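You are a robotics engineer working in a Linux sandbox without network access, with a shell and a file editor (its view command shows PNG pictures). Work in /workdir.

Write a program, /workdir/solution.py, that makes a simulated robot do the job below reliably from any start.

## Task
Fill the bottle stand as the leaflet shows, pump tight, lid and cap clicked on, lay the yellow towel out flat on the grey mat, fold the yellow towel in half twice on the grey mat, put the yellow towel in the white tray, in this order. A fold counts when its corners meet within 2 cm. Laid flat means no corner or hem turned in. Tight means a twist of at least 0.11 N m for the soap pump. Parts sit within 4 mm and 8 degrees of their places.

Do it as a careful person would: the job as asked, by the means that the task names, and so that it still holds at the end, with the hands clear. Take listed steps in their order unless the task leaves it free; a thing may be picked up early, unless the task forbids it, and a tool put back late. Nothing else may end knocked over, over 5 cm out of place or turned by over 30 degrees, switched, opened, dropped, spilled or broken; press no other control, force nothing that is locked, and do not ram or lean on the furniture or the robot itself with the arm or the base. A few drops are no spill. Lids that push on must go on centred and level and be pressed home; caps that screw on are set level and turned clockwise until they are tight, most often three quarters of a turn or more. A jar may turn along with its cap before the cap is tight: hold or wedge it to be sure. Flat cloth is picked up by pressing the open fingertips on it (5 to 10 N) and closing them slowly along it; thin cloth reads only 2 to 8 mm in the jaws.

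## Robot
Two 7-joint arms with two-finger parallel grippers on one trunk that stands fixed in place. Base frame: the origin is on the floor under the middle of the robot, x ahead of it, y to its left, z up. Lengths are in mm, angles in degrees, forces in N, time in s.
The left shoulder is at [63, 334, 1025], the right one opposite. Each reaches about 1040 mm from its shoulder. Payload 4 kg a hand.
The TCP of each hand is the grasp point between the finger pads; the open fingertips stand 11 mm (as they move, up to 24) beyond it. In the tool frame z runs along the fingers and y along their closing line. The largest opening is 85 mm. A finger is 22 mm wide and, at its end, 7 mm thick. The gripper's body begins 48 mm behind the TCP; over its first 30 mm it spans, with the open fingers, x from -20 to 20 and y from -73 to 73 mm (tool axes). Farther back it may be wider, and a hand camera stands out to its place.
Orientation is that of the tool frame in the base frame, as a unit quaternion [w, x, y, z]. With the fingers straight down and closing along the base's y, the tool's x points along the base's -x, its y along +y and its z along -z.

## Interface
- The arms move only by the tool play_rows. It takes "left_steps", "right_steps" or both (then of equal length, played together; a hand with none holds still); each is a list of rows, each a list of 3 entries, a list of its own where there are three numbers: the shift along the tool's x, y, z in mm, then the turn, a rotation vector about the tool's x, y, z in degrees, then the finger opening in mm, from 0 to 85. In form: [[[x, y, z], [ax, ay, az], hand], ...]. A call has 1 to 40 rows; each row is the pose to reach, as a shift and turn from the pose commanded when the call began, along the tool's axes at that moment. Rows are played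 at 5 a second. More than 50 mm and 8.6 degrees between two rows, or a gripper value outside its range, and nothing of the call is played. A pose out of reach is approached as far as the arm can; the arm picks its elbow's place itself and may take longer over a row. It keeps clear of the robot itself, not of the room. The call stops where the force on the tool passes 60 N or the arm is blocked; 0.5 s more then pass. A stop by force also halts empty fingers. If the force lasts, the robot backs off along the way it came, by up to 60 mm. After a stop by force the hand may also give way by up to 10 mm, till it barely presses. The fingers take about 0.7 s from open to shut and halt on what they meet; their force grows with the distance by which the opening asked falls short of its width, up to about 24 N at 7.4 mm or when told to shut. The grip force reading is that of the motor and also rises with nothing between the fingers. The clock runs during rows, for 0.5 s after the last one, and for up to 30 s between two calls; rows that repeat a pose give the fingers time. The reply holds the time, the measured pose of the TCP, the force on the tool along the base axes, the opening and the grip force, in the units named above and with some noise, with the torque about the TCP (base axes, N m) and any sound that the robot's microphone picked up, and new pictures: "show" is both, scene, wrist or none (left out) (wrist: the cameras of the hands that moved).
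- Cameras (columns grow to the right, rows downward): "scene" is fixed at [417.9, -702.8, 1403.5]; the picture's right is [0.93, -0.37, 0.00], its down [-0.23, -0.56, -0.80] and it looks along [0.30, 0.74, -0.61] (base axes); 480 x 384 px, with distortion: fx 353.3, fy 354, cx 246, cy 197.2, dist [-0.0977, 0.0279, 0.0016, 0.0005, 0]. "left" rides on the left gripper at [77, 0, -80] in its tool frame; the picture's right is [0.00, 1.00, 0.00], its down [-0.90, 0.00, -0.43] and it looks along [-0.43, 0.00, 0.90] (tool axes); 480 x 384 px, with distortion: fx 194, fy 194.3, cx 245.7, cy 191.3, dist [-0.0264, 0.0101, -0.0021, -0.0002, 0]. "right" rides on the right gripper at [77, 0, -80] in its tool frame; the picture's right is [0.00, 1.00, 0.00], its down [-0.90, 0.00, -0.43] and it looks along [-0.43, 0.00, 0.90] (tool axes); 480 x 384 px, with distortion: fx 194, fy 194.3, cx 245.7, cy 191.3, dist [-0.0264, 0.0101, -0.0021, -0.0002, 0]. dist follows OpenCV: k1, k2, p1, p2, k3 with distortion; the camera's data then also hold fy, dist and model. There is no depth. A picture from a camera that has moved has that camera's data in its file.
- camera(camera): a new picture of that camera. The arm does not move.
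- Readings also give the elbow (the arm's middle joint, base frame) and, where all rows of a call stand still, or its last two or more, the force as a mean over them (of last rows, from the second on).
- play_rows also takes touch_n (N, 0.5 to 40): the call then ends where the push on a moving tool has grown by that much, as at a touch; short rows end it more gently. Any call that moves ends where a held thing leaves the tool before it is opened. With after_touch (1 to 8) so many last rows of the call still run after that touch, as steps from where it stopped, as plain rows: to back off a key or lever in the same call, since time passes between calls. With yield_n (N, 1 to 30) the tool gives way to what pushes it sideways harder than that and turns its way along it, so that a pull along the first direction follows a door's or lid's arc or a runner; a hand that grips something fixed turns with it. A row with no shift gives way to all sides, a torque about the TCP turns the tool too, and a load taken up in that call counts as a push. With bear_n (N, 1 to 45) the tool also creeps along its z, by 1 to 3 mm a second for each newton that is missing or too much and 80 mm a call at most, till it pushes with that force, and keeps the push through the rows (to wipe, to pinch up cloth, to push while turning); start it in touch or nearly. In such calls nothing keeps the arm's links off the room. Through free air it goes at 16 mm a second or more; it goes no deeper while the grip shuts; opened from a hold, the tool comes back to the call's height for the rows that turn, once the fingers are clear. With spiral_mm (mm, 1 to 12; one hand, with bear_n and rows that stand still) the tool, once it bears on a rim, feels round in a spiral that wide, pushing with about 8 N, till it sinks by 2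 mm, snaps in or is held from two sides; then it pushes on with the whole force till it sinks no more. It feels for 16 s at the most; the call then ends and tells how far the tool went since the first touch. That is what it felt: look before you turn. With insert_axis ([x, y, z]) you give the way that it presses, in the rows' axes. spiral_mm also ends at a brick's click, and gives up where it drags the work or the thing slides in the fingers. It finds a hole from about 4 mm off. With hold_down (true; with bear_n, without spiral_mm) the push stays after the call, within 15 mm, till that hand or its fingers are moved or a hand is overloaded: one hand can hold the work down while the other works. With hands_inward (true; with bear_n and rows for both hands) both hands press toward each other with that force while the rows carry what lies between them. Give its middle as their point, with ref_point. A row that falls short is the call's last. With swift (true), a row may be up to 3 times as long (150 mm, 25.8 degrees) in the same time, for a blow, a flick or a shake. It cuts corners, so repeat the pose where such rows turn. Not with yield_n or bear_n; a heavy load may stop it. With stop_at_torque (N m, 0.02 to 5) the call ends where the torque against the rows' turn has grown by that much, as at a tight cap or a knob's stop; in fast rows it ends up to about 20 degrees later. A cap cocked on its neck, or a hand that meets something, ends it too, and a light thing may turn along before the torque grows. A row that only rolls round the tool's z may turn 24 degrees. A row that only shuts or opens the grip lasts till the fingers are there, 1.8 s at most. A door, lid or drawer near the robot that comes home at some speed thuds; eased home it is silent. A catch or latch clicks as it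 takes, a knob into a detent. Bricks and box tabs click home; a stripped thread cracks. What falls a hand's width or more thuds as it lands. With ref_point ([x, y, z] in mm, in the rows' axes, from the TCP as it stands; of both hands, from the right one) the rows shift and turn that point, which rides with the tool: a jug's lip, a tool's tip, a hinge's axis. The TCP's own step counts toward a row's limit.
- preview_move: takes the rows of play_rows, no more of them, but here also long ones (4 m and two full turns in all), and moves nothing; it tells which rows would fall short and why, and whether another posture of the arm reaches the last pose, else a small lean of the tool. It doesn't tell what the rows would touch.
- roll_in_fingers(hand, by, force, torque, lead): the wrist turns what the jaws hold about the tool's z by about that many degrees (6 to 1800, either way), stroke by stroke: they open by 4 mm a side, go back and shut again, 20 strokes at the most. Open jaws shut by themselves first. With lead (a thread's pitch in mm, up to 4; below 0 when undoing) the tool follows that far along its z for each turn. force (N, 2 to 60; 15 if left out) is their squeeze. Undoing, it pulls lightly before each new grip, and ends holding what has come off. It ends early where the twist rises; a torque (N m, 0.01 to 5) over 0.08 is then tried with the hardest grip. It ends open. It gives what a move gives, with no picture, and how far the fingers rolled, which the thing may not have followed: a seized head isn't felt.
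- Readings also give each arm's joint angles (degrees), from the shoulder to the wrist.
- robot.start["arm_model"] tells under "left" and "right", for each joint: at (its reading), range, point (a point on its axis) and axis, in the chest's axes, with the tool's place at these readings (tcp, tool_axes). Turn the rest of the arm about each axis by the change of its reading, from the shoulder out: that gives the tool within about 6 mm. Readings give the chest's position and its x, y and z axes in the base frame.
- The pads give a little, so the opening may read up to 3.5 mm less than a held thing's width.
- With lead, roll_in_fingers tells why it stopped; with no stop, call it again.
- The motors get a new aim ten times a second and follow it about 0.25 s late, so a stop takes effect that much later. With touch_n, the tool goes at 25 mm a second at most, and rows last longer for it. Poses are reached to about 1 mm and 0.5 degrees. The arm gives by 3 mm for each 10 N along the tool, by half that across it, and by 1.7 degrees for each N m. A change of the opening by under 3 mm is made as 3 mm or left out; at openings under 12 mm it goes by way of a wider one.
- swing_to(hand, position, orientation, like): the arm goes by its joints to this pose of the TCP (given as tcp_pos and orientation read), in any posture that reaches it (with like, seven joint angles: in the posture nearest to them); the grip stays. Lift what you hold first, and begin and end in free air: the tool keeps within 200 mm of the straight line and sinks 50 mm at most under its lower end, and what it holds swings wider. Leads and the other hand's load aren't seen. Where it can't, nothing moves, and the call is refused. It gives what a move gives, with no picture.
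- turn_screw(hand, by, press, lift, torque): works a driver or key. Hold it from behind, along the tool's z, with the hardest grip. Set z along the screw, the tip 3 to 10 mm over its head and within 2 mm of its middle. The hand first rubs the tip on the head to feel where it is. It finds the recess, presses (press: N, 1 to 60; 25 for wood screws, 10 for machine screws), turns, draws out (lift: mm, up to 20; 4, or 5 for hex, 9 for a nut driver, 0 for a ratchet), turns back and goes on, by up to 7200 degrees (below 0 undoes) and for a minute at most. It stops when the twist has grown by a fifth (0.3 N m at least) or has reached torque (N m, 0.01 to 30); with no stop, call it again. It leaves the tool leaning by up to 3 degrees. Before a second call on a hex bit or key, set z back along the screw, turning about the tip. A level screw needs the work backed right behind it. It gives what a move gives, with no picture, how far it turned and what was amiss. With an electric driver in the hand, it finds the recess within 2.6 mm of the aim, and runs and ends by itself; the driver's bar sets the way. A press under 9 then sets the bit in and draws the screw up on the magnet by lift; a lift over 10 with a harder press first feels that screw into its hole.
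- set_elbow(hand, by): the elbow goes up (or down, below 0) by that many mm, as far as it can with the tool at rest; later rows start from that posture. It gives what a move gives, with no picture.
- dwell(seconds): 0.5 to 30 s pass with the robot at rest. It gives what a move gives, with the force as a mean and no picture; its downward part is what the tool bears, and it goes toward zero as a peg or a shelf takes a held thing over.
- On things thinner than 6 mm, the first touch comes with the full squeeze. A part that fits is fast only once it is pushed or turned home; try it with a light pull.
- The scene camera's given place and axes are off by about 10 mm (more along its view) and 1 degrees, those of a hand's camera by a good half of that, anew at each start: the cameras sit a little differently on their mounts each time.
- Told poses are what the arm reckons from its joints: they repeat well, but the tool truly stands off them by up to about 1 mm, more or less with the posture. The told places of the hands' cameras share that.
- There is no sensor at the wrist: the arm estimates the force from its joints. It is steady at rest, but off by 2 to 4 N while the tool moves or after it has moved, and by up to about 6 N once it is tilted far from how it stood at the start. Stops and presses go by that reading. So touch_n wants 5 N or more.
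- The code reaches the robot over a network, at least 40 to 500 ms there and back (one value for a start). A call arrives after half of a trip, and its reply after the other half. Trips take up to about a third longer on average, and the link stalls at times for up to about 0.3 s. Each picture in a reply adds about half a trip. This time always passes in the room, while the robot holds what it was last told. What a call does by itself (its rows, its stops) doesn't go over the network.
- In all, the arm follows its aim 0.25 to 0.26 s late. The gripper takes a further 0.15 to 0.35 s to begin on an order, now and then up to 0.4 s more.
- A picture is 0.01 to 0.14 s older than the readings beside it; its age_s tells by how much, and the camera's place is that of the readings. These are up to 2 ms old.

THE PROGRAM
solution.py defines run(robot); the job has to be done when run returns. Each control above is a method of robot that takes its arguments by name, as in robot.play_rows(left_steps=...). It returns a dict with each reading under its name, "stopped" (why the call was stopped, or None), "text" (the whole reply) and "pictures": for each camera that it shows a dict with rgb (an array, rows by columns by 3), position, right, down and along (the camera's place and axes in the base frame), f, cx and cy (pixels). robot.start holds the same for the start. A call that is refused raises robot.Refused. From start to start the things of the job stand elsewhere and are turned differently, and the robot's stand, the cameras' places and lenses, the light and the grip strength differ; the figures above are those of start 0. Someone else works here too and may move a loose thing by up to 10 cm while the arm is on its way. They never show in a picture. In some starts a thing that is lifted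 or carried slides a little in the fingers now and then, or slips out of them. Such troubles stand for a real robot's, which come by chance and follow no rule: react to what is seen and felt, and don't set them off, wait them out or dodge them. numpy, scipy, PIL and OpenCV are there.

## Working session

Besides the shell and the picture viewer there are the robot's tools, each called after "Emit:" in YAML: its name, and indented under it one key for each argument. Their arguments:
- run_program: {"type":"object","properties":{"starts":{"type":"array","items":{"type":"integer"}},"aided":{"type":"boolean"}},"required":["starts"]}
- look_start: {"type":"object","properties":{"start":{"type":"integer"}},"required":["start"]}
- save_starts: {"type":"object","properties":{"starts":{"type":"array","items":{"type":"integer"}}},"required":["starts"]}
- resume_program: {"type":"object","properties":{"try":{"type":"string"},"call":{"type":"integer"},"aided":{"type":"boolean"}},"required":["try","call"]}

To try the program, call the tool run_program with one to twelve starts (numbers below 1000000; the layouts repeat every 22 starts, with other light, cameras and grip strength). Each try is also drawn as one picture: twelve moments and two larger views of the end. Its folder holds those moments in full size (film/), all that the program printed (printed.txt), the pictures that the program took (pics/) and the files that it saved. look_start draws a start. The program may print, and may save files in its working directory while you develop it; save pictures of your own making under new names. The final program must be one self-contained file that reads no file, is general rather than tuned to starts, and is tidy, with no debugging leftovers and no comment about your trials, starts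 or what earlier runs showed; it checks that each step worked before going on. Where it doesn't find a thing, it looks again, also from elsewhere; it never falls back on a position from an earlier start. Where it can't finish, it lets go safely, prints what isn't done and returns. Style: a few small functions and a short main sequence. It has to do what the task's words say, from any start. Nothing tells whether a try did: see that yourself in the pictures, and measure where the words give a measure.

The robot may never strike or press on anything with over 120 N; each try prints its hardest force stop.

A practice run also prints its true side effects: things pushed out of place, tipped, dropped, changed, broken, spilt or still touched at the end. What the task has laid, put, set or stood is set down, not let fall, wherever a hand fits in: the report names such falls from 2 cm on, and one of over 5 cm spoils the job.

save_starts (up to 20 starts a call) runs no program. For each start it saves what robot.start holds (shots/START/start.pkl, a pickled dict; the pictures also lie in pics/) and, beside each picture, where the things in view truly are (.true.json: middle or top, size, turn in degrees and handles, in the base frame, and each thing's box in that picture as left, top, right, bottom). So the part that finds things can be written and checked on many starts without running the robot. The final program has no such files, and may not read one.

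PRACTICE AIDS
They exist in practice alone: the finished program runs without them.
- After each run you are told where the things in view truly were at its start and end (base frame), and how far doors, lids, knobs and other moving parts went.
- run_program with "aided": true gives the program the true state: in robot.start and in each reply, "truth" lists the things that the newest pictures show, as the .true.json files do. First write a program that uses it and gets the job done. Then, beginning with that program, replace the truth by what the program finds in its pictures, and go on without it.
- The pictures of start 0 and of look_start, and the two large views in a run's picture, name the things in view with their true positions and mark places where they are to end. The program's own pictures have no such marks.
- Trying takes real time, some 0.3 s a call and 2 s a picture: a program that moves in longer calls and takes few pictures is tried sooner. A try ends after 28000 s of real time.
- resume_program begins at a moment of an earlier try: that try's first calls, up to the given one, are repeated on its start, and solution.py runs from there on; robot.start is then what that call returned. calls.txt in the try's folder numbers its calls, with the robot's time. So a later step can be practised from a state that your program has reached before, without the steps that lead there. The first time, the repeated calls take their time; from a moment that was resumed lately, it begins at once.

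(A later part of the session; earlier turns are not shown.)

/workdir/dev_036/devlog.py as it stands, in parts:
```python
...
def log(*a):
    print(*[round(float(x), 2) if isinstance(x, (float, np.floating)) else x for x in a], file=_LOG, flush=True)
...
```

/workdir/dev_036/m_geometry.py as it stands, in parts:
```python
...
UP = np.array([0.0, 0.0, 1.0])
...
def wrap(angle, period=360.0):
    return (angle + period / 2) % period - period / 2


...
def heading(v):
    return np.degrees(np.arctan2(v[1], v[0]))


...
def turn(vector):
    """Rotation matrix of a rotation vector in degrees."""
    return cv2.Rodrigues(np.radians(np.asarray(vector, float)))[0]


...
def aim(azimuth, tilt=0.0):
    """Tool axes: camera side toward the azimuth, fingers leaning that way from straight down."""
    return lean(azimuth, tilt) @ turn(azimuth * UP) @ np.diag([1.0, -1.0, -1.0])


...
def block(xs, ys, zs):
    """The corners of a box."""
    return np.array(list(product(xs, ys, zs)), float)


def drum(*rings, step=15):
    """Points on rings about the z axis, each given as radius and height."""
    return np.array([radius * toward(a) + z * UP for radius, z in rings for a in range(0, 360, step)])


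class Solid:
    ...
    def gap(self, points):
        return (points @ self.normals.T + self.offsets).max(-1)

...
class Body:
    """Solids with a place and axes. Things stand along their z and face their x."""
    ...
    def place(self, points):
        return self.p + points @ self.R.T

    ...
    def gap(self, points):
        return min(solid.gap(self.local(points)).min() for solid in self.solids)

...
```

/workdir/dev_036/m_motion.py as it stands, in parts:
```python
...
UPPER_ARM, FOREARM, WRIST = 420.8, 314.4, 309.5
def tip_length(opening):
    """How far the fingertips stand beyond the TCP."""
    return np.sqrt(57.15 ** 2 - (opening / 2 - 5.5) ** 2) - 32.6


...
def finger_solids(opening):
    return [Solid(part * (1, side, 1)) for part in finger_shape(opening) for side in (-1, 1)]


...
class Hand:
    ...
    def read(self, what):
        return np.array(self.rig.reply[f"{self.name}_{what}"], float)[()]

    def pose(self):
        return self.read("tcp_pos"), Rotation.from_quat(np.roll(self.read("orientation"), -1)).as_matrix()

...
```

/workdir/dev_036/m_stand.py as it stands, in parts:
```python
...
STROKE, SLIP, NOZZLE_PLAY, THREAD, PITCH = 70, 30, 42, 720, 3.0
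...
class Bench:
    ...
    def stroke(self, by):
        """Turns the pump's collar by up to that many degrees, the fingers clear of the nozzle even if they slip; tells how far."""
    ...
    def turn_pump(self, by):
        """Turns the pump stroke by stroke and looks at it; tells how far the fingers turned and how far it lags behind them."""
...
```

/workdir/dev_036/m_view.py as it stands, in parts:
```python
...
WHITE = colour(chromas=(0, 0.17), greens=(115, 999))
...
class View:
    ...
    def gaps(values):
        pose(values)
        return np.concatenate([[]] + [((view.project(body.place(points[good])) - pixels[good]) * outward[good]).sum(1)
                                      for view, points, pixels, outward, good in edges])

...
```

```bash
cd /workdir; cat dev/m_motion.py; sed -n 1,12p dev/m_stand.py; sed -n 410,499p dev/m_stand.py
```

```text
# ---------------------------------------------------------------- arms

UPPER_ARM, FOREARM, WRIST = 420.8, 314.4, 309.5


def tip_length(opening):
    """How far the fingertips stand beyond the TCP."""
    return np.sqrt(57.15 ** 2 - (opening / 2 - 5.5) ** 2) - 32.6


@lru_cache(None)
def finger_shape(opening):
    """Points on the outside of one finger and of its knuckle, in tool axes."""
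    y, tip, shut = opening / 2, tip_length(opening), 1 - opening / 85
    finger = chain([(11, y, tip - 40), (11, y, tip), (11, y + 7, tip), (11, y + 13, tip - 40)], 5)
    knuckle = chain([(19, 0, -48), (19, 12, -48), (19, y + 2, tip - 44), (11, y + 13, tip - 37), (14, y + 33, tip - 48),
                     (14, 73 - 8 * shut, 24 * shut - 87), (20, 38, -95)], 4)
    return [np.concatenate([part * (x, 1, 1) for x in (-1, 0, 1)]) for part in (finger, knuckle)]


@lru_cache(None)
def hand_shape(opening):
    """Points on the outside of the gripper and its camera, in tool axes."""
    parts = [part * (1, side, 1) for part in finger_shape(opening) for side in (-1, 1)]
    for spans in (((-55, -30), (-18, 18), (-115, -78)), ((60, 97), (-20, 20), (-115, -80)), ((35, 80), (-45, 45), (-160, -130))):
        parts.append(block(*(np.linspace(*span, 4) for span in spans)))
    return np.concatenate([*parts, drum((38, -78), (42, -120), (46, -170), (46, -220), step=30)])


@lru_cache(None)
def finger_solids(opening):
    return [Solid(part * (1, side, 1)) for part in finger_shape(opening) for side in (-1, 1)]


def hand_points(p, R, opening):
    return p + hand_shape(round(opening)) @ R.T


def insist(stop):
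    """Makes trouble of a move that stopped."""
    if stop:
        raise (OutOfReach if stop == "out of reach" else Trouble)(f"a move stopped: {stop}")


class Hand:
    """One arm: where its tool is, what it reads and what it can reach."""

    def __init__(self, rig, name):
        self.rig, self.name = rig, name
        start = rig.reply
        model = start["arm_model"][name]
        self.shoulder = start["chest position"] + np.array(model["point"][1]) @ start["chest axes"]
        self.base_sign = np.sign(model["axis"][0][2])
        self.roll_sign = np.sign(np.dot(model["axis"][6], model["tool_axes"][2]))
        self.opening = min(85.0, self.read("width"))
        self.p, self.R = self.pose()
        picture = start["pictures"][name]
        self.camera = (picture["position"] - self.p) @ self.R
        self.camera_axes = self.R.T @ np.array([picture[axis] for axis in ("right", "down", "along")]).T
        self.mount, self.gain = np.zeros(6), np.ones(3)
        outward = 15 * np.sign(self.shoulder[1])
        self.rest = self.shoulder + 400 * toward(outward) + 10 * UP, aim(outward, 10)

    def read(self, what):
        return np.array(self.rig.reply[f"{self.name}_{what}"], float)[()]

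    def pose(self):
        return self.read("tcp_pos"), Rotation.from_quat(np.roll(self.read("orientation"), -1)).as_matrix()

    def bearing(self, point):
        return heading(point - self.shoulder)

    def posture(self, p, R):
        """Stretch, wrist bend, roll of the last joint, roll of forearm plus tool, and the elbow at its highest."""
        wrist = p - WRIST * R[:, 2]
        stretch = norm(wrist - self.shoulder)
        line = (wrist - self.shoulder) / stretch
        along = min(UPPER_ARM, (stretch ** 2 + UPPER_ARM ** 2 - FOREARM ** 2) / (2 * stretch))
        side = unit([-line[1], line[0], 0])
        elbow = self.shoulder + along * line + np.sqrt(UPPER_ARM ** 2 - along ** 2) * unit(UP - line[2] * line)
        fore = unit(wrist - elbow)
        hinge = cross(fore, R[:, 2])
        hinge = hinge * np.sign(hinge @ side) + 0.15 * side
        carried = swing_between(fore, R[:, 2]) @ side
        last, whole = (np.degrees(np.arctan2(-v @ R[:, 0], -v @ R[:, 1])) for v in (hinge, carried))
        return stretch, angle_between(fore, R[:, 2]), last, whole, elbow

    def ease(self, p, R, least_bend=0.0):
        """Room to the nearest limit of the arm: 1 is comfortable, under 0 out of reach."""
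        stretch, bend, last, whole, _ = self.posture(p, R)
        return min((731 - stretch) / 40, (stretch - 300) / 40, (114 - bend) / 15, 1 + (bend - least_bend) / 20,
                   (170 - max(abs(last), abs(whole))) / 30, 1.0)

    def twisted(self):
        joints = self.read("joint angles")
        return joints[5] < 5 or abs(joints[4]) > 110

    def within_reach(self, p, R):
        """The axes, leant away from the shoulder as far as a stretched arm needs."""
        for tilt in range(0, 60, 2):
            leant = lean(self.bearing(p), tilt) @ R
            if norm(p - WRIST * leant[:, 2] - self.shoulder) < 724:
                break
        return leant

    def spine(self, p, R):
        """Points along the middle of the arm."""
        return chain([self.shoulder, self.posture(p, R)[4], p - WRIST * R[:, 2], p - 150 * R[:, 2]], 8)

    def line(self, start, end):
        """The straight way between two poses, rolling the way round that the last joint allows, and its turn."""
        (p0, R0), (p1, R1) = start[:2], end[:2]
        tip = turn_of(swing_between(R0[:, 2], R1[:, 2]))
        roll = turn_of((turn(tip) @ R0).T @ R1)[2]

        def at(share):
            return p0 + (p1 - p0) * share, turn(tip * share) @ R0 @ turn(roll * share * UP)

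        if abs(roll) + norm(tip) > 20:
            rolls = [self.posture(*at(share))[3] for share in np.linspace(0, 1, 9)]
            roll -= 360 * np.round(np.unwrap(rolls, period=360)[-1] / 360)
        return at, np.hypot(roll, norm(tip))


class Rig:
    """The robot, with its newest readings and moves in the base frame."""

    def __init__(self, robot):
        self.robot, self.reply, self.snaps = robot, robot.start, 0
        self.hands = self.left, self.right = Hand(self, "left"), Hand(self, "right")

    def other(self, hand):
        return self.right if hand is self.left else self.left

    def nearest(self, point):
        return min(self.hands, key=lambda hand: norm(hand.shoulder - point))

    def play(self, tracks, **options):
        """Plays {hand: [(place, axes, opening), ...]}; tells why it stopped, or None."""
        for first in range(0, max(1, len(next(iter(tracks.values()))) - 1), 39):
            rows = {h.name + "_steps": [[((p - h.p) @ h.R).tolist(), turn_of(h.R.T @ R).tolist(), float(g)]
                                        for p, R, g in track[first:first + 40]] for h, track in tracks.items()}
            try:
                self.reply = self.robot.play_rows(**rows, **options)
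            except self.robot.Refused as refusal:
                raise Trouble(f"a move was refused: {refusal}") from refusal
            self.snaps += "snap" in self.reply["text"]
            stop = self.reply["stopped"] or ("out of reach" if "short by" in self.reply["text"] else None)
            for hand, track in tracks.items():
                hand.p, hand.R, hand.opening = *hand.pose(), track[first:first + 40][-1][2]
            if stop:
                return stop
        return None

    def tracks(self, ways, step, swing):
        """Rows through {hand: [(place, axes, opening), ...]}; None keeps a value."""
        tracks = {hand: [(hand.p, hand.R, hand.opening)] for hand in ways}
        for goals in zip(*ways.values()):
            legs, count = {}, 1
            for hand, goal in zip(ways, goals):
                last = tracks[hand][-1]
                goal = [old if new is None else new for new, old in zip(goal, last)]
                at, turned = hand.line(last, goal)
                legs[hand] = at, goal[2]
                count = max(count, int(np.ceil(max(norm(goal[0] - last[0]) / step, turned / swing))))
            for hand, (at, opening) in legs.items():
                tracks[hand] += [(*at(k / count), opening) for k in range(1, count + 1)]
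        return {hand: track[1:] for hand, track in tracks.items()}

    def follow(self, ways, step=40.0, swing=7.0, **options):
        """Moves through way points; any stop is trouble."""
        insist(self.play(self.tracks(ways, step, swing), **options))

    def go(self, hand, p=None, R=None, opening=None, **options):
        self.follow({hand: [(p, R, opening)]}, **options)

    def travel(self, goals, height):
        """Takes {hand: (place, axes, opening)} there through free air at a safe height, and lets the arms settle."""
        ways = {}
        for hand, (p, R, opening) in goals.items():
            rise, over = at_height(hand.p, max(hand.p[2], height)), at_height(p, max(p[2], height))
            ways[hand] = [(rise, hand.R, None), (over, R, opening), (p, R, None), (p, R, None)]
        tracks = {hand: [(p, hand.within_reach(p, R), g) for p, R, g in track[:-2]] + track[-2:]
                  for hand, track in self.tracks(ways, 75.0, 15.0).items()}
        insist(self.play(tracks, swift=True))

    def fly(self, hand, p, R, opening, height):
        """Takes an empty hand to a pose through free air; by its joints where the straight way would twist the arm."""
        at = hand.line((at_height(hand.p, max(hand.p[2], height)), hand.R), (at_height(p, max(p[2], height)), R))[0]
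        if not hand.twisted() and all(hand.ease(q, hand.within_reach(q, axes), 30) > 0 for q, axes in map(at, np.linspace(0.1, 0.9, 9))):
            with suppress(OutOfReach):
                return self.travel({hand: (p, R, opening)}, height)
        rise, over = (at_height(q, max(q[2], height + 60)) for q in (hand.p, p))
        with suppress(OutOfReach):
            self.go(hand, rise, hand.within_reach(rise, hand.R), opening)
        self.swing(hand, over, hand.within_reach(over, R))
        self.travel({hand: (p, R, opening)}, p[2])

    def feel(self, hand, p, force=6.0):
        """Goes toward a place till the tool touches something; tells how far short it stopped."""
        stop = self.play(self.tracks({hand: [(p, None, None)]}, 5.0, 7.0), touch_n=force)
        if stop and "as much as was asked" not in stop:
            insist(stop)
        return norm(hand.p - p)

    def press(self, hand, force, rows=4):
        """Bears straight down."""
        self.play({hand: [(hand.p, hand.R, hand.opening)] * rows}, bear_n=force, insert_axis=(-UP @ hand.R).tolist())

    def swing(self, hand, p, R):
        """Goes to a pose by the joints, ending with the elbow up; by way of its rest where there is no other."""
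        _, bend, last, _, elbow = hand.posture(p, R)
        upper, wrist = elbow - hand.shoulder, p - WRIST * R[:, 2]
        like = [hand.base_sign * heading(upper), angle_between(upper, UP), 0, angle_between(upper, wrist - elbow),
                0, bend, hand.roll_sign * last]
        goal = dict(position=np.asarray(p, float).tolist(), orientation=np.roll(Rotation.from_matrix(R).as_quat(), 1).tolist())
        for attempt in range(4):
            with suppress(self.robot.Refused):
                self.reply = self.robot.swing_to(hand=hand.name, **goal, **({"like": np.array(like).tolist()} if attempt < 3 else {}))
                hand.p, hand.R = hand.pose()
                return
            with suppress(OutOfReach):
                self.go(hand, hand.rest[0] + 50 * attempt * UP, hand.rest[1])
        raise OutOfReach("the arm finds no way")


# ---------------------------------------------------------------- the bottle stand

STANDING = [3, 3, 0.01, 0.01, 0.01, 5]
LOOSE = [3, 3, 3, 4, 4, 4]
SPARE, RUN_IN = 16.0, 36.0
STROKE, SLIP, NOZZLE_PLAY, THREAD, PITCH = 70, 30, 42, 720, 3.0
HOPS = [0 * UP] + [radius * toward(a + 15 * radius) for radius in (2, 4) for a in range(0, 360, 60)]
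Seat = namedtuple("Seat", "base offset entry slack turns")


                part.p = None
                self.survey()
        raise Trouble(f"the {part.name} does not get to its place")

    def press_home(self, part, snaps):
        """Presses a lid or cap with the shut fingers, harder and harder till more than that many snaps have been heard."""
        hand, rig = self.hand, self.rig
        top = part.at(0, 0, part.local(part.points())[:, 2].max())
        poses = [(top - tip_length(0) * R[:, 2], R) for R in (aim(azimuth, tilt) for azimuth in range(0, 360, 15) for tilt in (0, 5, 10, 20))]
        p, R = max(poses, key=lambda pose: self.rate(*pose, 0, 30, self.obstacles(part, self.seats[part].base)))
        rig.fly(hand, p + 20 * UP, hand.within_reach(p + 20 * UP, R), 0, self.table + HEADROOM + 30)
        rig.go(hand, p + 8 * UP, R)
        rig.feel(hand, p - 8 * UP)
        log('TOP', part.name, (hand.p + tip_length(0) * hand.R[:, 2])[2] - self.table - 6, hand.read('ft_force'), R[:, 2])
        for force in (16, 24, 32, 42):
            rig.press(hand, force, 6)
            log('TOP', force, rig.snaps - snaps, (hand.p + tip_length(0) * hand.R[:, 2])[2] - self.table - 6, hand.read('ft_force'))
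            if rig.snaps > snaps:
                break
        rig.go(hand, hand.p + 45 * UP, step=10)
        self.let_go()

    def click(self, part):
        """Sets a lid or cap on and presses it till it is heard to snap."""
        snaps = self.rig.snaps
        for _ in range(3):
            self.bring(part)
            self.press_home(part, snaps)
            if self.rig.snaps > snaps:
                return
        raise Trouble("no click was heard")

    def stroke(self, by):
        """Turns the pump's collar by up to that many degrees, the fingers clear of the nozzle even if they slip; tells how far."""
        hand, rig, pump = self.hand, self.rig, self.pump
        bearing, (height, depth, width) = hand.bearing(pump.p), pump.grips[0]

        def pose(azimuth, tilt):
            R = aim(bearing + azimuth, tilt)
            return self.soap.at(0, 0, 92 + height) - (tip_length(width) - depth) * R[:, 2], R

        tilt = max(range(0, 36, 3), key=lambda t: min(0.15, *(hand.ease(*pose(a, t)) for a in (-STROKE, 0, STROKE))))
        nozzle = heading(pump.R[:, 0]) - bearing
        first = min((a for a in range(-STROKE, STROKE + 1) if all(abs(wrap(nozzle - a + slip, 180)) < NOZZLE_PLAY for slip in (0, SLIP))),
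                    key=lambda a: abs(a + by / 2))
        last, (p, R) = np.clip(first + by, -STROKE, STROKE), pose(first, tilt)
        if norm(hand.p - p) > 45:
            rig.fly(hand, p + 50 * UP, hand.within_reach(p + 50 * UP, R), 85, self.table + HEADROOM + 30)
            rig.follow({hand: [(q, hand.within_reach(q, R), None) for q in np.linspace(p + 40 * UP, p, 4)]})
        else:
            back = (pose(a, tilt) for a in np.linspace(wrap(heading(hand.R[:, 0]) - bearing), first, 8))
            rig.follow({hand: [(q + 6 * UP, axes, 85) for q, axes in back]})
        rig.go(hand, p, R)
        rig.go(hand, opening=0)
        log('STROKE', by, tilt, first, 'nozzle', wrap(heading(pump.R[:, 0])), hand.read('width'), hand.read('ft_force'), hand.p - p)
        if abs(hand.read("width") - width) > 3:
            raise Trouble("the fingers missed the pump's collar")
        start, azimuths = hand.R, np.r_[first, first, np.linspace(first, last, 2 + int(abs(last - first) / 4.5)), last]
        stop = rig.play({hand: [(*pose(a, tilt), 0) for a in azimuths]}, bear_n=8, insert_axis=(-UP @ hand.R).tolist(), stop_at_torque=0.6)
        turned = turn_of(hand.R @ start.T)[2]
        log('TURNED', turned, bool(stop), hand.read('ft_force'), hand.read('torque').tolist(), hand.p - p)
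        pump.R = turn(turned * UP) @ pump.R
        pump.p = pump.p + PITCH * turned / 360 * UP
        rig.go(hand, opening=85)
        log('OPENED', hand.read('torque').tolist())
        return turned

    def turn_pump(self, by):
        """Turns the pump stroke by stroke and looks at it; tells how far the fingers turned and how far it lags behind them."""
        turned = 0.0
        with suppress(Trouble):
            for _ in range(16):
                if abs(by - turned) > 2.5:
                    turned += self.stroke(by - turned)
        self.let_go()
        reckoned = self.pump.R
        self.inspect(self.pump)
        log('LAG', turned, turn_of(self.pump.R @ reckoned.T)[2], self.pump.p - self.seat_of(self.pump))
        return turned, turn_of(self.pump.R @ reckoned.T)[2]

    def tighten(self):
        """Sets the pump on with its nozzle to the front, where the thread ends too, and screws it down till its collar slips in the grip."""
        self.bring(self.pump)
        left = THREAD + 0.75 * SLIP
        for _ in range(14):
            turned, lag = self.turn_pump(-max(left, SLIP))
            left += turned + lag
            if lag > 0.4 * SLIP and self.pump.p[2] < self.seat_of(self.pump)[2] - 4:
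                return
        raise Trouble("the pump does not get tight")
```

```bash
cd /workdir; sed -n 12,35p dev/m_stand.py; sed -n 60,72p dev/m_stand.py; sed -n 225,242p dev/m_stand.py; sed -n 108,160p dev/m_geometry.py; grep -n "STROKE\|TURNED\|LAG" runs/036_start18/printed.txt | head -12 | cut -c1-170
```

```text
def place_of(seat):
    return seat.base.place(np.array(seat.offset, float))


def make_things():
    """The stand, its parts and the pump's holder. Labels, slots and nozzle point along -x."""
    nozzle = block(np.linspace(-33.7, -5, 6), (-3.2, 3.2), (37.5, 43))
    return (Thing("bottle stand", [(block((-35.8, 35.8), (-101, 101), (0, 26)), WOOD)], sides=2),
            Thing("soap bottle", [(block((-25.8, 25.8), (-25.8, 25.8), (0, 88.5)), PINK), (drum((11.8, 88.5), (11.8, 103)), PINK)],
                  [(68, 14, 52)], label=(76, 44, 68), sides=4),
            Thing("freshener jar", [(drum((26.7, 0), (26.7, 45.5)), GREEN), (drum((21.2, 45.5), (21.2, 54.3)), GREEN)],
                  [(36, 9, 53)], label=(86, 24, 40)),
            Thing("gargle bottle", [(drum((20.6, 0), (20.6, 59.5), (11, 68.5)), DARK), (drum((13.7, 76), (13.7, 87.3)), WHITE)],
                  [(50, 12, 41)], label=(120, 29, 51)),
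            Thing("dosing cap", [(drum((16.6, 0), (16.5, 24)), BLUE)], [(14, 8, 34)]),
            Thing("vented lid", [(drum((26.2, 0), (26.6, 18)), WHITE)], [(11, 7, 53)]),
            Thing("soap pump", [(drum((15.5, 0), (15.5, 18)), WHITE), (drum((11, 34), (11, 44)), WHITE), (nozzle, WHITE),
                                (drum((4.5, 18), (4.5, 34), step=45), WHITE),
                                (drum(*((2.5, z) for z in np.linspace(-77, 0, 8)), step=45), WHITE)],
                  [(12, 6, 31), (-22, 6, 5), (-42, 6, 5)], sides=1),
            Thing("pump holder", [(drum((29, 0), (29, 8)), STEEL), (drum((11, 8), (11, 102)), STEEL)]))


    lid.R = max(turns, key=lambda R: sum(view.colours(lid.p + stripes @ R.T).mean((1, 2)) @ [3, -4, 3, -4, 3, -4, 3] for view in views))


def turn_to_nozzle(pump, views):
    """Turns the upright pump's model till its nozzle lies where the views show it."""
    out, aside = np.meshgrid(np.linspace(18, 31, 6), (-8, -1.5, 1.5, 8))
    lines = np.stack([-out, aside, np.full_like(out, 41)], -1)
    turns = [pump.R @ turn(azimuth * UP) for azimuth in range(0, 360, 3)]
    pump.R = max(turns, key=lambda R: sum(WHITE(view.colours(pump.p + lines @ R.T)).mean(1) @ [-2, 3, 3, -2] for view in views))
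    fit(pump, views, [1, 1, 1, 0.01, 0.01, 5], reaches=(4, 2, 2))


def grasps(part):

    # Planning

    def rate(self, p, R, opening, rise, obstacles):
        """How well the hand gets to a pose from above: 1 is with ease, under 0 not at all."""
        ease = -1 if abs(R[2, 1]) > 0.15 else min(self.hand.ease(q, R, 25) for q in (p, p + rise * UP))
        if ease <= 0:
            return -1.0
        points = hand_points(p, R, opening)
        column = np.concatenate([points - back * R[:, 2] + up * UP for back, up in ((0, 0), (18, 0), (RUN_IN, 0), (RUN_IN, 25), (RUN_IN, 55))])
        column = column[column[:, 2] < max(points[:, 2].min() + 1, self.table + HEADROOM)]
        gap = min(body.gap(column) for body in obstacles)
        return min(0.8, 2 * ease, (gap - 1) / 7, (points[:, 2].min() - self.table - 1) / 1.5) - 0.002 * angle_between(R[:, 2], -UP)

    def rates(self, part, holds, p, R, rise):
        obstacles = [body for body in self.obstacles(part) if body.gap(p) < 200] + [part.moved(p, R)]
        return np.array([self.rate(p + R @ place, R @ axes, width + SPARE, rise, obstacles) for place, axes, width, _ in holds])



class Solid:
    """A convex body and the test for its colour."""

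    def __init__(self, points, colour=None):
        self.points, self.colour = points, colour
        faces = np.unique(ConvexHull(points).equations.round(3), axis=0)
        self.normals, self.offsets = faces[:, :3], faces[:, 3]

    def gap(self, points):
        return (points @ self.normals.T + self.offsets).max(-1)

    def meets(self, eye, points, margin):
        """Which of the lines from the eye to the points pass through it."""
        rate = (points - eye) @ self.normals.T
        share = (margin - self.normals @ eye - self.offsets) / np.where(abs(rate) > 1e-9, rate, 1e-9)
        return np.where(rate < 0, share, 0).max(-1) < np.where(rate >= 0, share, 1).min(-1, initial=1)


class Body:
    """Solids with a place and axes. Things stand along their z and face their x."""

    def __init__(self, solids, p=None, R=np.eye(3)):
        self.solids, self.p, self.R = solids, p, R

    def at(self, x, y, z=0.0):
        return self.place(np.stack(np.broadcast_arrays(x, y, z), -1))

    def place(self, points):
        return self.p + points @ self.R.T

    def local(self, points):
        return (points - self.p) @ self.R

    def moved(self, p, R):
        return Body(self.solids, p, R)

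    def points(self):
        return self.place(np.concatenate([solid.points for solid in self.solids]))

    def gap(self, points):
        return min(solid.gap(self.local(points)).min() for solid in self.solids)

    def hides(self, eye, points, margin=2.0):
        return np.any([solid.meets(self.local(eye), self.local(points), margin) for solid in self.solids], 0)

    def grid(self, reach, pitch):
        """Points of a square map: rows run along x, columns along y."""
        ticks = np.arange(-reach, reach + pitch / 2, pitch)
        return self.at(ticks[:, None], ticks[None, :])

grep: runs/036_start18/printed.txt: No such file or directory
```

```bash
cd /workdir; ls runs | tail -14; ls runs/036_start10*/ | head; cat dev/m_geometry.py | sed -n 1,107p | grep -v '^$'; cat dev/devlog.py | head -40
```

```text
035_start54
035_start8
036_start100
036_start101
036_start102
036_start103
036_start104
036_start105
036_start106
036_start107
036_start108
036_start109
036_start110
036_start115
runs/036_start100/:
calls.txt
film
film.png
log.txt
pics
printed.txt
solution.py
v

from collections import namedtuple
from contextlib import suppress
from functools import lru_cache, partial
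from itertools import product, repeat
from operator import itemgetter
import cv2
import numpy as np
from scipy import ndimage, stats
from scipy.optimize import least_squares
from scipy.spatial import ConvexHull
from scipy.spatial.distance import cdist
from scipy.spatial.transform import Rotation
UP = np.array([0.0, 0.0, 1.0])
class Trouble(Exception):
    """A step did not work."""
class OutOfReach(Trouble):
    """An arm fell short of a pose."""
# ---------------------------------------------------------------- geometry
def norm(v):
    return np.linalg.norm(v, axis=-1)
def unit(v):
    v = np.asarray(v, float)
    return v / np.maximum(norm(v), 1e-9)[..., None]
def cross(a, b):
    return np.array([a[1] * b[2] - a[2] * b[1], a[2] * b[0] - a[0] * b[2], a[0] * b[1] - a[1] * b[0]])
def wrap(angle, period=360.0):
    return (angle + period / 2) % period - period / 2
def angle_between(a, b):
    return np.degrees(np.arctan2(norm(cross(a, b)), a @ b))
def heading(v):
    return np.degrees(np.arctan2(v[1], v[0]))
def toward(azimuth):
    return np.array([np.cos(np.radians(azimuth)), np.sin(np.radians(azimuth)), 0.0])
def at_height(p, z):
    return np.array([p[0], p[1], z], float)
def level(v):
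    """The direction of a vector seen from above."""
    return unit(at_height(v, 0))
def turn(vector):
    """Rotation matrix of a rotation vector in degrees."""
    return cv2.Rodrigues(np.radians(np.asarray(vector, float)))[0]
def turn_of(R):
    return np.degrees(Rotation.from_matrix(R).as_rotvec())
def swing_between(a, b):
    """The smallest rotation that takes one direction to another."""
    return turn(unit(cross(a, b)) * angle_between(a, b))
def lean(azimuth, tilt):
    """The rotation that swings fingers from straight down toward the azimuth."""
    return turn(-tilt * toward(azimuth + 90))
def aim(azimuth, tilt=0.0):
    """Tool axes: camera side toward the azimuth, fingers leaning that way from straight down."""
    return lean(azimuth, tilt) @ turn(azimuth * UP) @ np.diag([1.0, -1.0, -1.0])
def blend(first, second, share):
    return first @ turn(turn_of(first.T @ second) * share)
def chain(corners, count):
    """Points spread along each leg of a broken line."""
    corners = np.asarray(corners, float)
    return np.concatenate([np.linspace(a, b, count) for a, b in zip(corners[:-1], corners[1:])])
def block(xs, ys, zs):
    """The corners of a box."""
    return np.array(list(product(xs, ys, zs)), float)
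def drum(*rings, step=15):
    """Points on rings about the z axis, each given as radius and height."""
    return np.array([radius * toward(a) + z * UP for radius, z in rings for a in range(0, 360, step)])


# ---- development aids
import os, time, pickle, json, re, traceback
START = int(re.search(r'start(\d+)', os.getcwd()).group(1)) if re.search(r'start(\d+)', os.getcwd()) else -1
_LOG = open('log.txt', 'a') if START >= 0 else None
np.set_printoptions(precision=1, suppress=True, linewidth=200)
def log(*a):
    print(*[round(float(x), 2) if isinstance(x, (float, np.floating)) else x for x in a], file=_LOG, flush=True)
class Spy:
    def __init__(s, robot):
        s._r = robot; s.start = robot.start; s.Refused = robot.Refused; s.n = 0; s.t0 = time.time(); s.last = robot.start; s.truth = robot.start.get('truth'); s.T = {}; s.rig = None
        s.note(s.truth)
    def note(s, truth):
        for t in truth or []: s.T.setdefault(t['name'], {}).update(t)
    def __getattr__(s, name):
        def call(**kw):
            try:
                r = getattr(s._r, name)(**kw)
            except s.Refused as e:
                log('REFUSED', name, e); raise
            s.n += 1
            if 'time_s' in r: s.last = r
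            if r.get('truth') is not None: s.truth = r['truth']; s.note(s.truth)
            hs = [h for h in ('left', 'right') if h + '_steps' in kw or kw.get('hand') == h]
            o = {k: (v if not isinstance(v, list) else np.round(v, 2).tolist()) for k, v in kw.items() if not k.endswith('_steps')}
            msg = f"#{s.n} t={r.get('time_s')} rt={time.time()-s.t0:.0f} {name} {o}"
            if 'time_s' in r:
                for h in hs:
                    msg += f" | {h[0]} n={len(kw.get(h+'_steps',[]))} p={r[h+'_tcp_pos']} w={r[h+'_width']} gf={r[h+'_grip_force']} F={r[h+'_ft_force']} Tz={r[h+'_torque'][2]} q={np.round(r[h+'_joint angles']).astype(int).tolist()}"
            extra = [l for l in r['text'].split('\n') if not re.match(r'(left_|right_|chest|time_s|taken|left joints allow|right joints allow)', l)]
            log(msg, *(['>>', *extra] if extra else []))
            for cam, pic in r['pictures'].items():
                os.makedirs('v', exist_ok=True)
                h = getattr(s.rig, cam, None)
                pickle.dump({'cam': cam, 'pic': pic, 'state': {k: v for k, v in s.last.items() if k not in ('pictures', 'arm_model', 'truth')}, 'truth': r.get('truth'),
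                             'mount': h and h.mount, 'gain': h and h.gain}, open(f'v/{s.n:03d}_{cam}.pkl', 'wb'))
            return r
        return call
    def thing(s, name, key='centre'):
```

```bash
cd /workdir; python3 - <<'EOF'
import re
p='dev/m_stand.py'; s=open(p).read()
s=s.replace("STROKE, SLIP, NOZZLE_PLAY, THREAD, PITCH = 70, 30, 42, 720, 3.0\n","STROKE, SLIP, THREAD, PITCH = 70, 30, 720, 3.0\nNOZZLE = block(np.linspace(-33.7, -5, 12), (-3.2, 3.2), (37.5, 43))\n")
s=s.replace("    nozzle = block(np.linspace(-33.7, -5, 6), (-3.2, 3.2), (37.5, 43))\n","")
s=s.replace("WHITE), (nozzle, WHITE),","WHITE), (NOZZLE, WHITE),")
old=s[s.index("        nozzle = heading(pump.R[:, 0]) - bearing\n"):s.index("        last, (p, R) = np.clip(first + by")]
new='''        gaps = {a: Body(finger_solids(width), *pose(a, tilt)).gap(pump.place(NOZZLE)) for a in range(-STROKE - SLIP, STROKE + 1, 2)}
        first = max((a for a in range(-STROKE, STROKE + 1, 2) if abs(a + np.clip(by, -20, 20)) <= STROKE),
                    key=lambda a: (min(spare, *(gaps[a - slip] for slip in range(0, SLIP + 1, 10))), -abs(a + by / 2)))
'''
s=s.replace(old,new)
s=s.replace("    def stroke(self, by):\n","    def stroke(self, by, spare):\n")
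s=s.replace("    def turn_pump(self, by):\n","    def turn_pump(self, by, spare):\n")
s=s.replace("turned += self.stroke(by - turned)","turned += self.stroke(by - turned, spare)")
s=s.replace("""        for _ in range(14):
            turned, lag = self.turn_pump(-max(left, SLIP))""","""        for attempt in range(14):
            turned, lag = self.turn_pump(-max(left, SLIP), 1 + attempt / 2)""")
s=s.replace("log('STROKE', by, tilt, first, 'nozzle', wrap(heading(pump.R[:, 0])),","log('STROKE', by, tilt, first, 'gap', gaps[first], gaps[first - SLIP], 'nozzle', wrap(heading(pump.R[:, 0])),")
open(p,'w').write(s)
p='dev/m_motion.py'; s=open(p).read()
s=s.replace("drum((38, -78), (42, -120), (46, -170), (46, -220), step=30)","drum((38, -78), (42, -120), (46, -170), (46, -220), (55, -WRIST), step=30)")
open(p,'w').write(s)
EOF
cat > /tmp/t.py <<'EOF'
import numpy as np
src=''.join(open(f'/workdir/dev/{n}.py').read() for n in ('m_geometry','m_motion','m_view','m_things','m_stand'))
exec(src)
for dz in (6,0):
  for tilt in range(0,36,6):
    R=aim(0,tilt); p=np.array([0,0,12.])-(tip_length(31)-6)*R[:,2]
    b=Body(finger_solids(31),p,R)
    g={phi:b.gap(dz*UP+NOZZLE@turn((phi+180)*UP).T) for phi in range(0,181)}
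    f=max(k for k in range(0,91) if all(g[j]>=1 for j in range(0,k+1))) if g[0]>=1 else -1
    bk=max(k for k in range(0,91) if all(g[180-j]>=1 for j in range(0,k+1))) if g[180]>=1 else -1
    print(dz,tilt,'front',f,'back',bk, round(g[0],1), round(g[180],1))
EOF
python3 /tmp/t.py; grep -h "STROKE" runs/036_start106/log.txt | head -8 | cut -c1-150;  grep -n "hand_shape\|hand_points" dev/m_*.py | cut -c1-220
```

```text
6 0 front 34 back 34 12.3 12.3
6 6 front 48 back 26 12.3 10.8
6 12 front 57 back 20 12.3 9.3
6 18 front 69 back 15 12.3 8.0
6 24 front 80 back 12 12.3 7.0
6 30 front 90 back 11 12.3 6.2
0 0 front 42 back 42 12.3 12.3
0 6 front 49 back 35 12.3 12.3
0 12 front 55 back 30 12.3 12.3
0 18 front 62 back 22 12.3 11.1
0 24 front 71 back 20 12.3 9.9
0 30 front 81 back 18 12.3 9.0
STROKE -742.5 30 -13 nozzle -49.51 35.2 [ 0.2 -0.8 -0.4] [-0.  -0.8  0.2]
STROKE -746.12 27 -9 nozzle -45.88 36.8 [ 0.8 -3.  -1.6] [-0.3  0.1  0.5]
STROKE -746.89 27 -9 nozzle -45.12 37.5 [ 0.1 -1.6  1.4] [ 0.3 -0.7  1.1]
STROKE -746.91 27 -9 nozzle -45.1 37.5 [ 1.5 -1.  -0.9] [ 0.4 -0.2  1.3]
STROKE -746.61 27 -9 nozzle -45.4 36.8 [ 1.2 -2.6 -1.1] [-0.9 -0.2  0.9]
STROKE -746.98 27 -9 nozzle -45.02 36.5 [-0.4 -2.8 -1.8] [ 0.2 -1.  -0.5]
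STROKE -746.7 27 -9 nozzle -45.31 36.8 [ 0.8 -3.5 -1. ] [-0.6 -0.6  0.5]
STROKE -746.92 27 -9 nozzle -45.09 36.8 [ 0.2 -1.8  1.2] [-0.5  0.   0.1]
dev/m_motion.py:23:def hand_shape(opening):
dev/m_motion.py:36:def hand_points(p, R, opening):
dev/m_motion.py:37:    return p + hand_shape(round(opening)) @ R.T
dev/m_stand.py:233:        points = hand_points(p, R, opening)
dev/m_stand.py:295:        over = start + max(0, part.points()[:, 2].max() + 12 - hand_points(start, R, width + SPARE)[:, 2].min()) * UP
dev/m_stand.py:316:            load, points = part.moved(place + axes @ self.hold[0], axes @ self.hold[1]), hand_points(place, axes, hand.read("width"))
dev/m_towel.py:292:                points = np.concatenate([swept, *(hand_points(p, R, 10 if k else pinch.opening) for k, (p, R) in enumerate(poses[hand]))])
dev/m_towel.py:296:                scores += [(cdist(*(hand_points(*pose, 44) for pose in pair)).min() - 30) / 60] if norm(pair[0][0] - pair[1][0]) < 400 else []
dev/m_view.py:171:            p[2] += max(0, floor - hand_points(p, R, 85)[:, 2].min())
```

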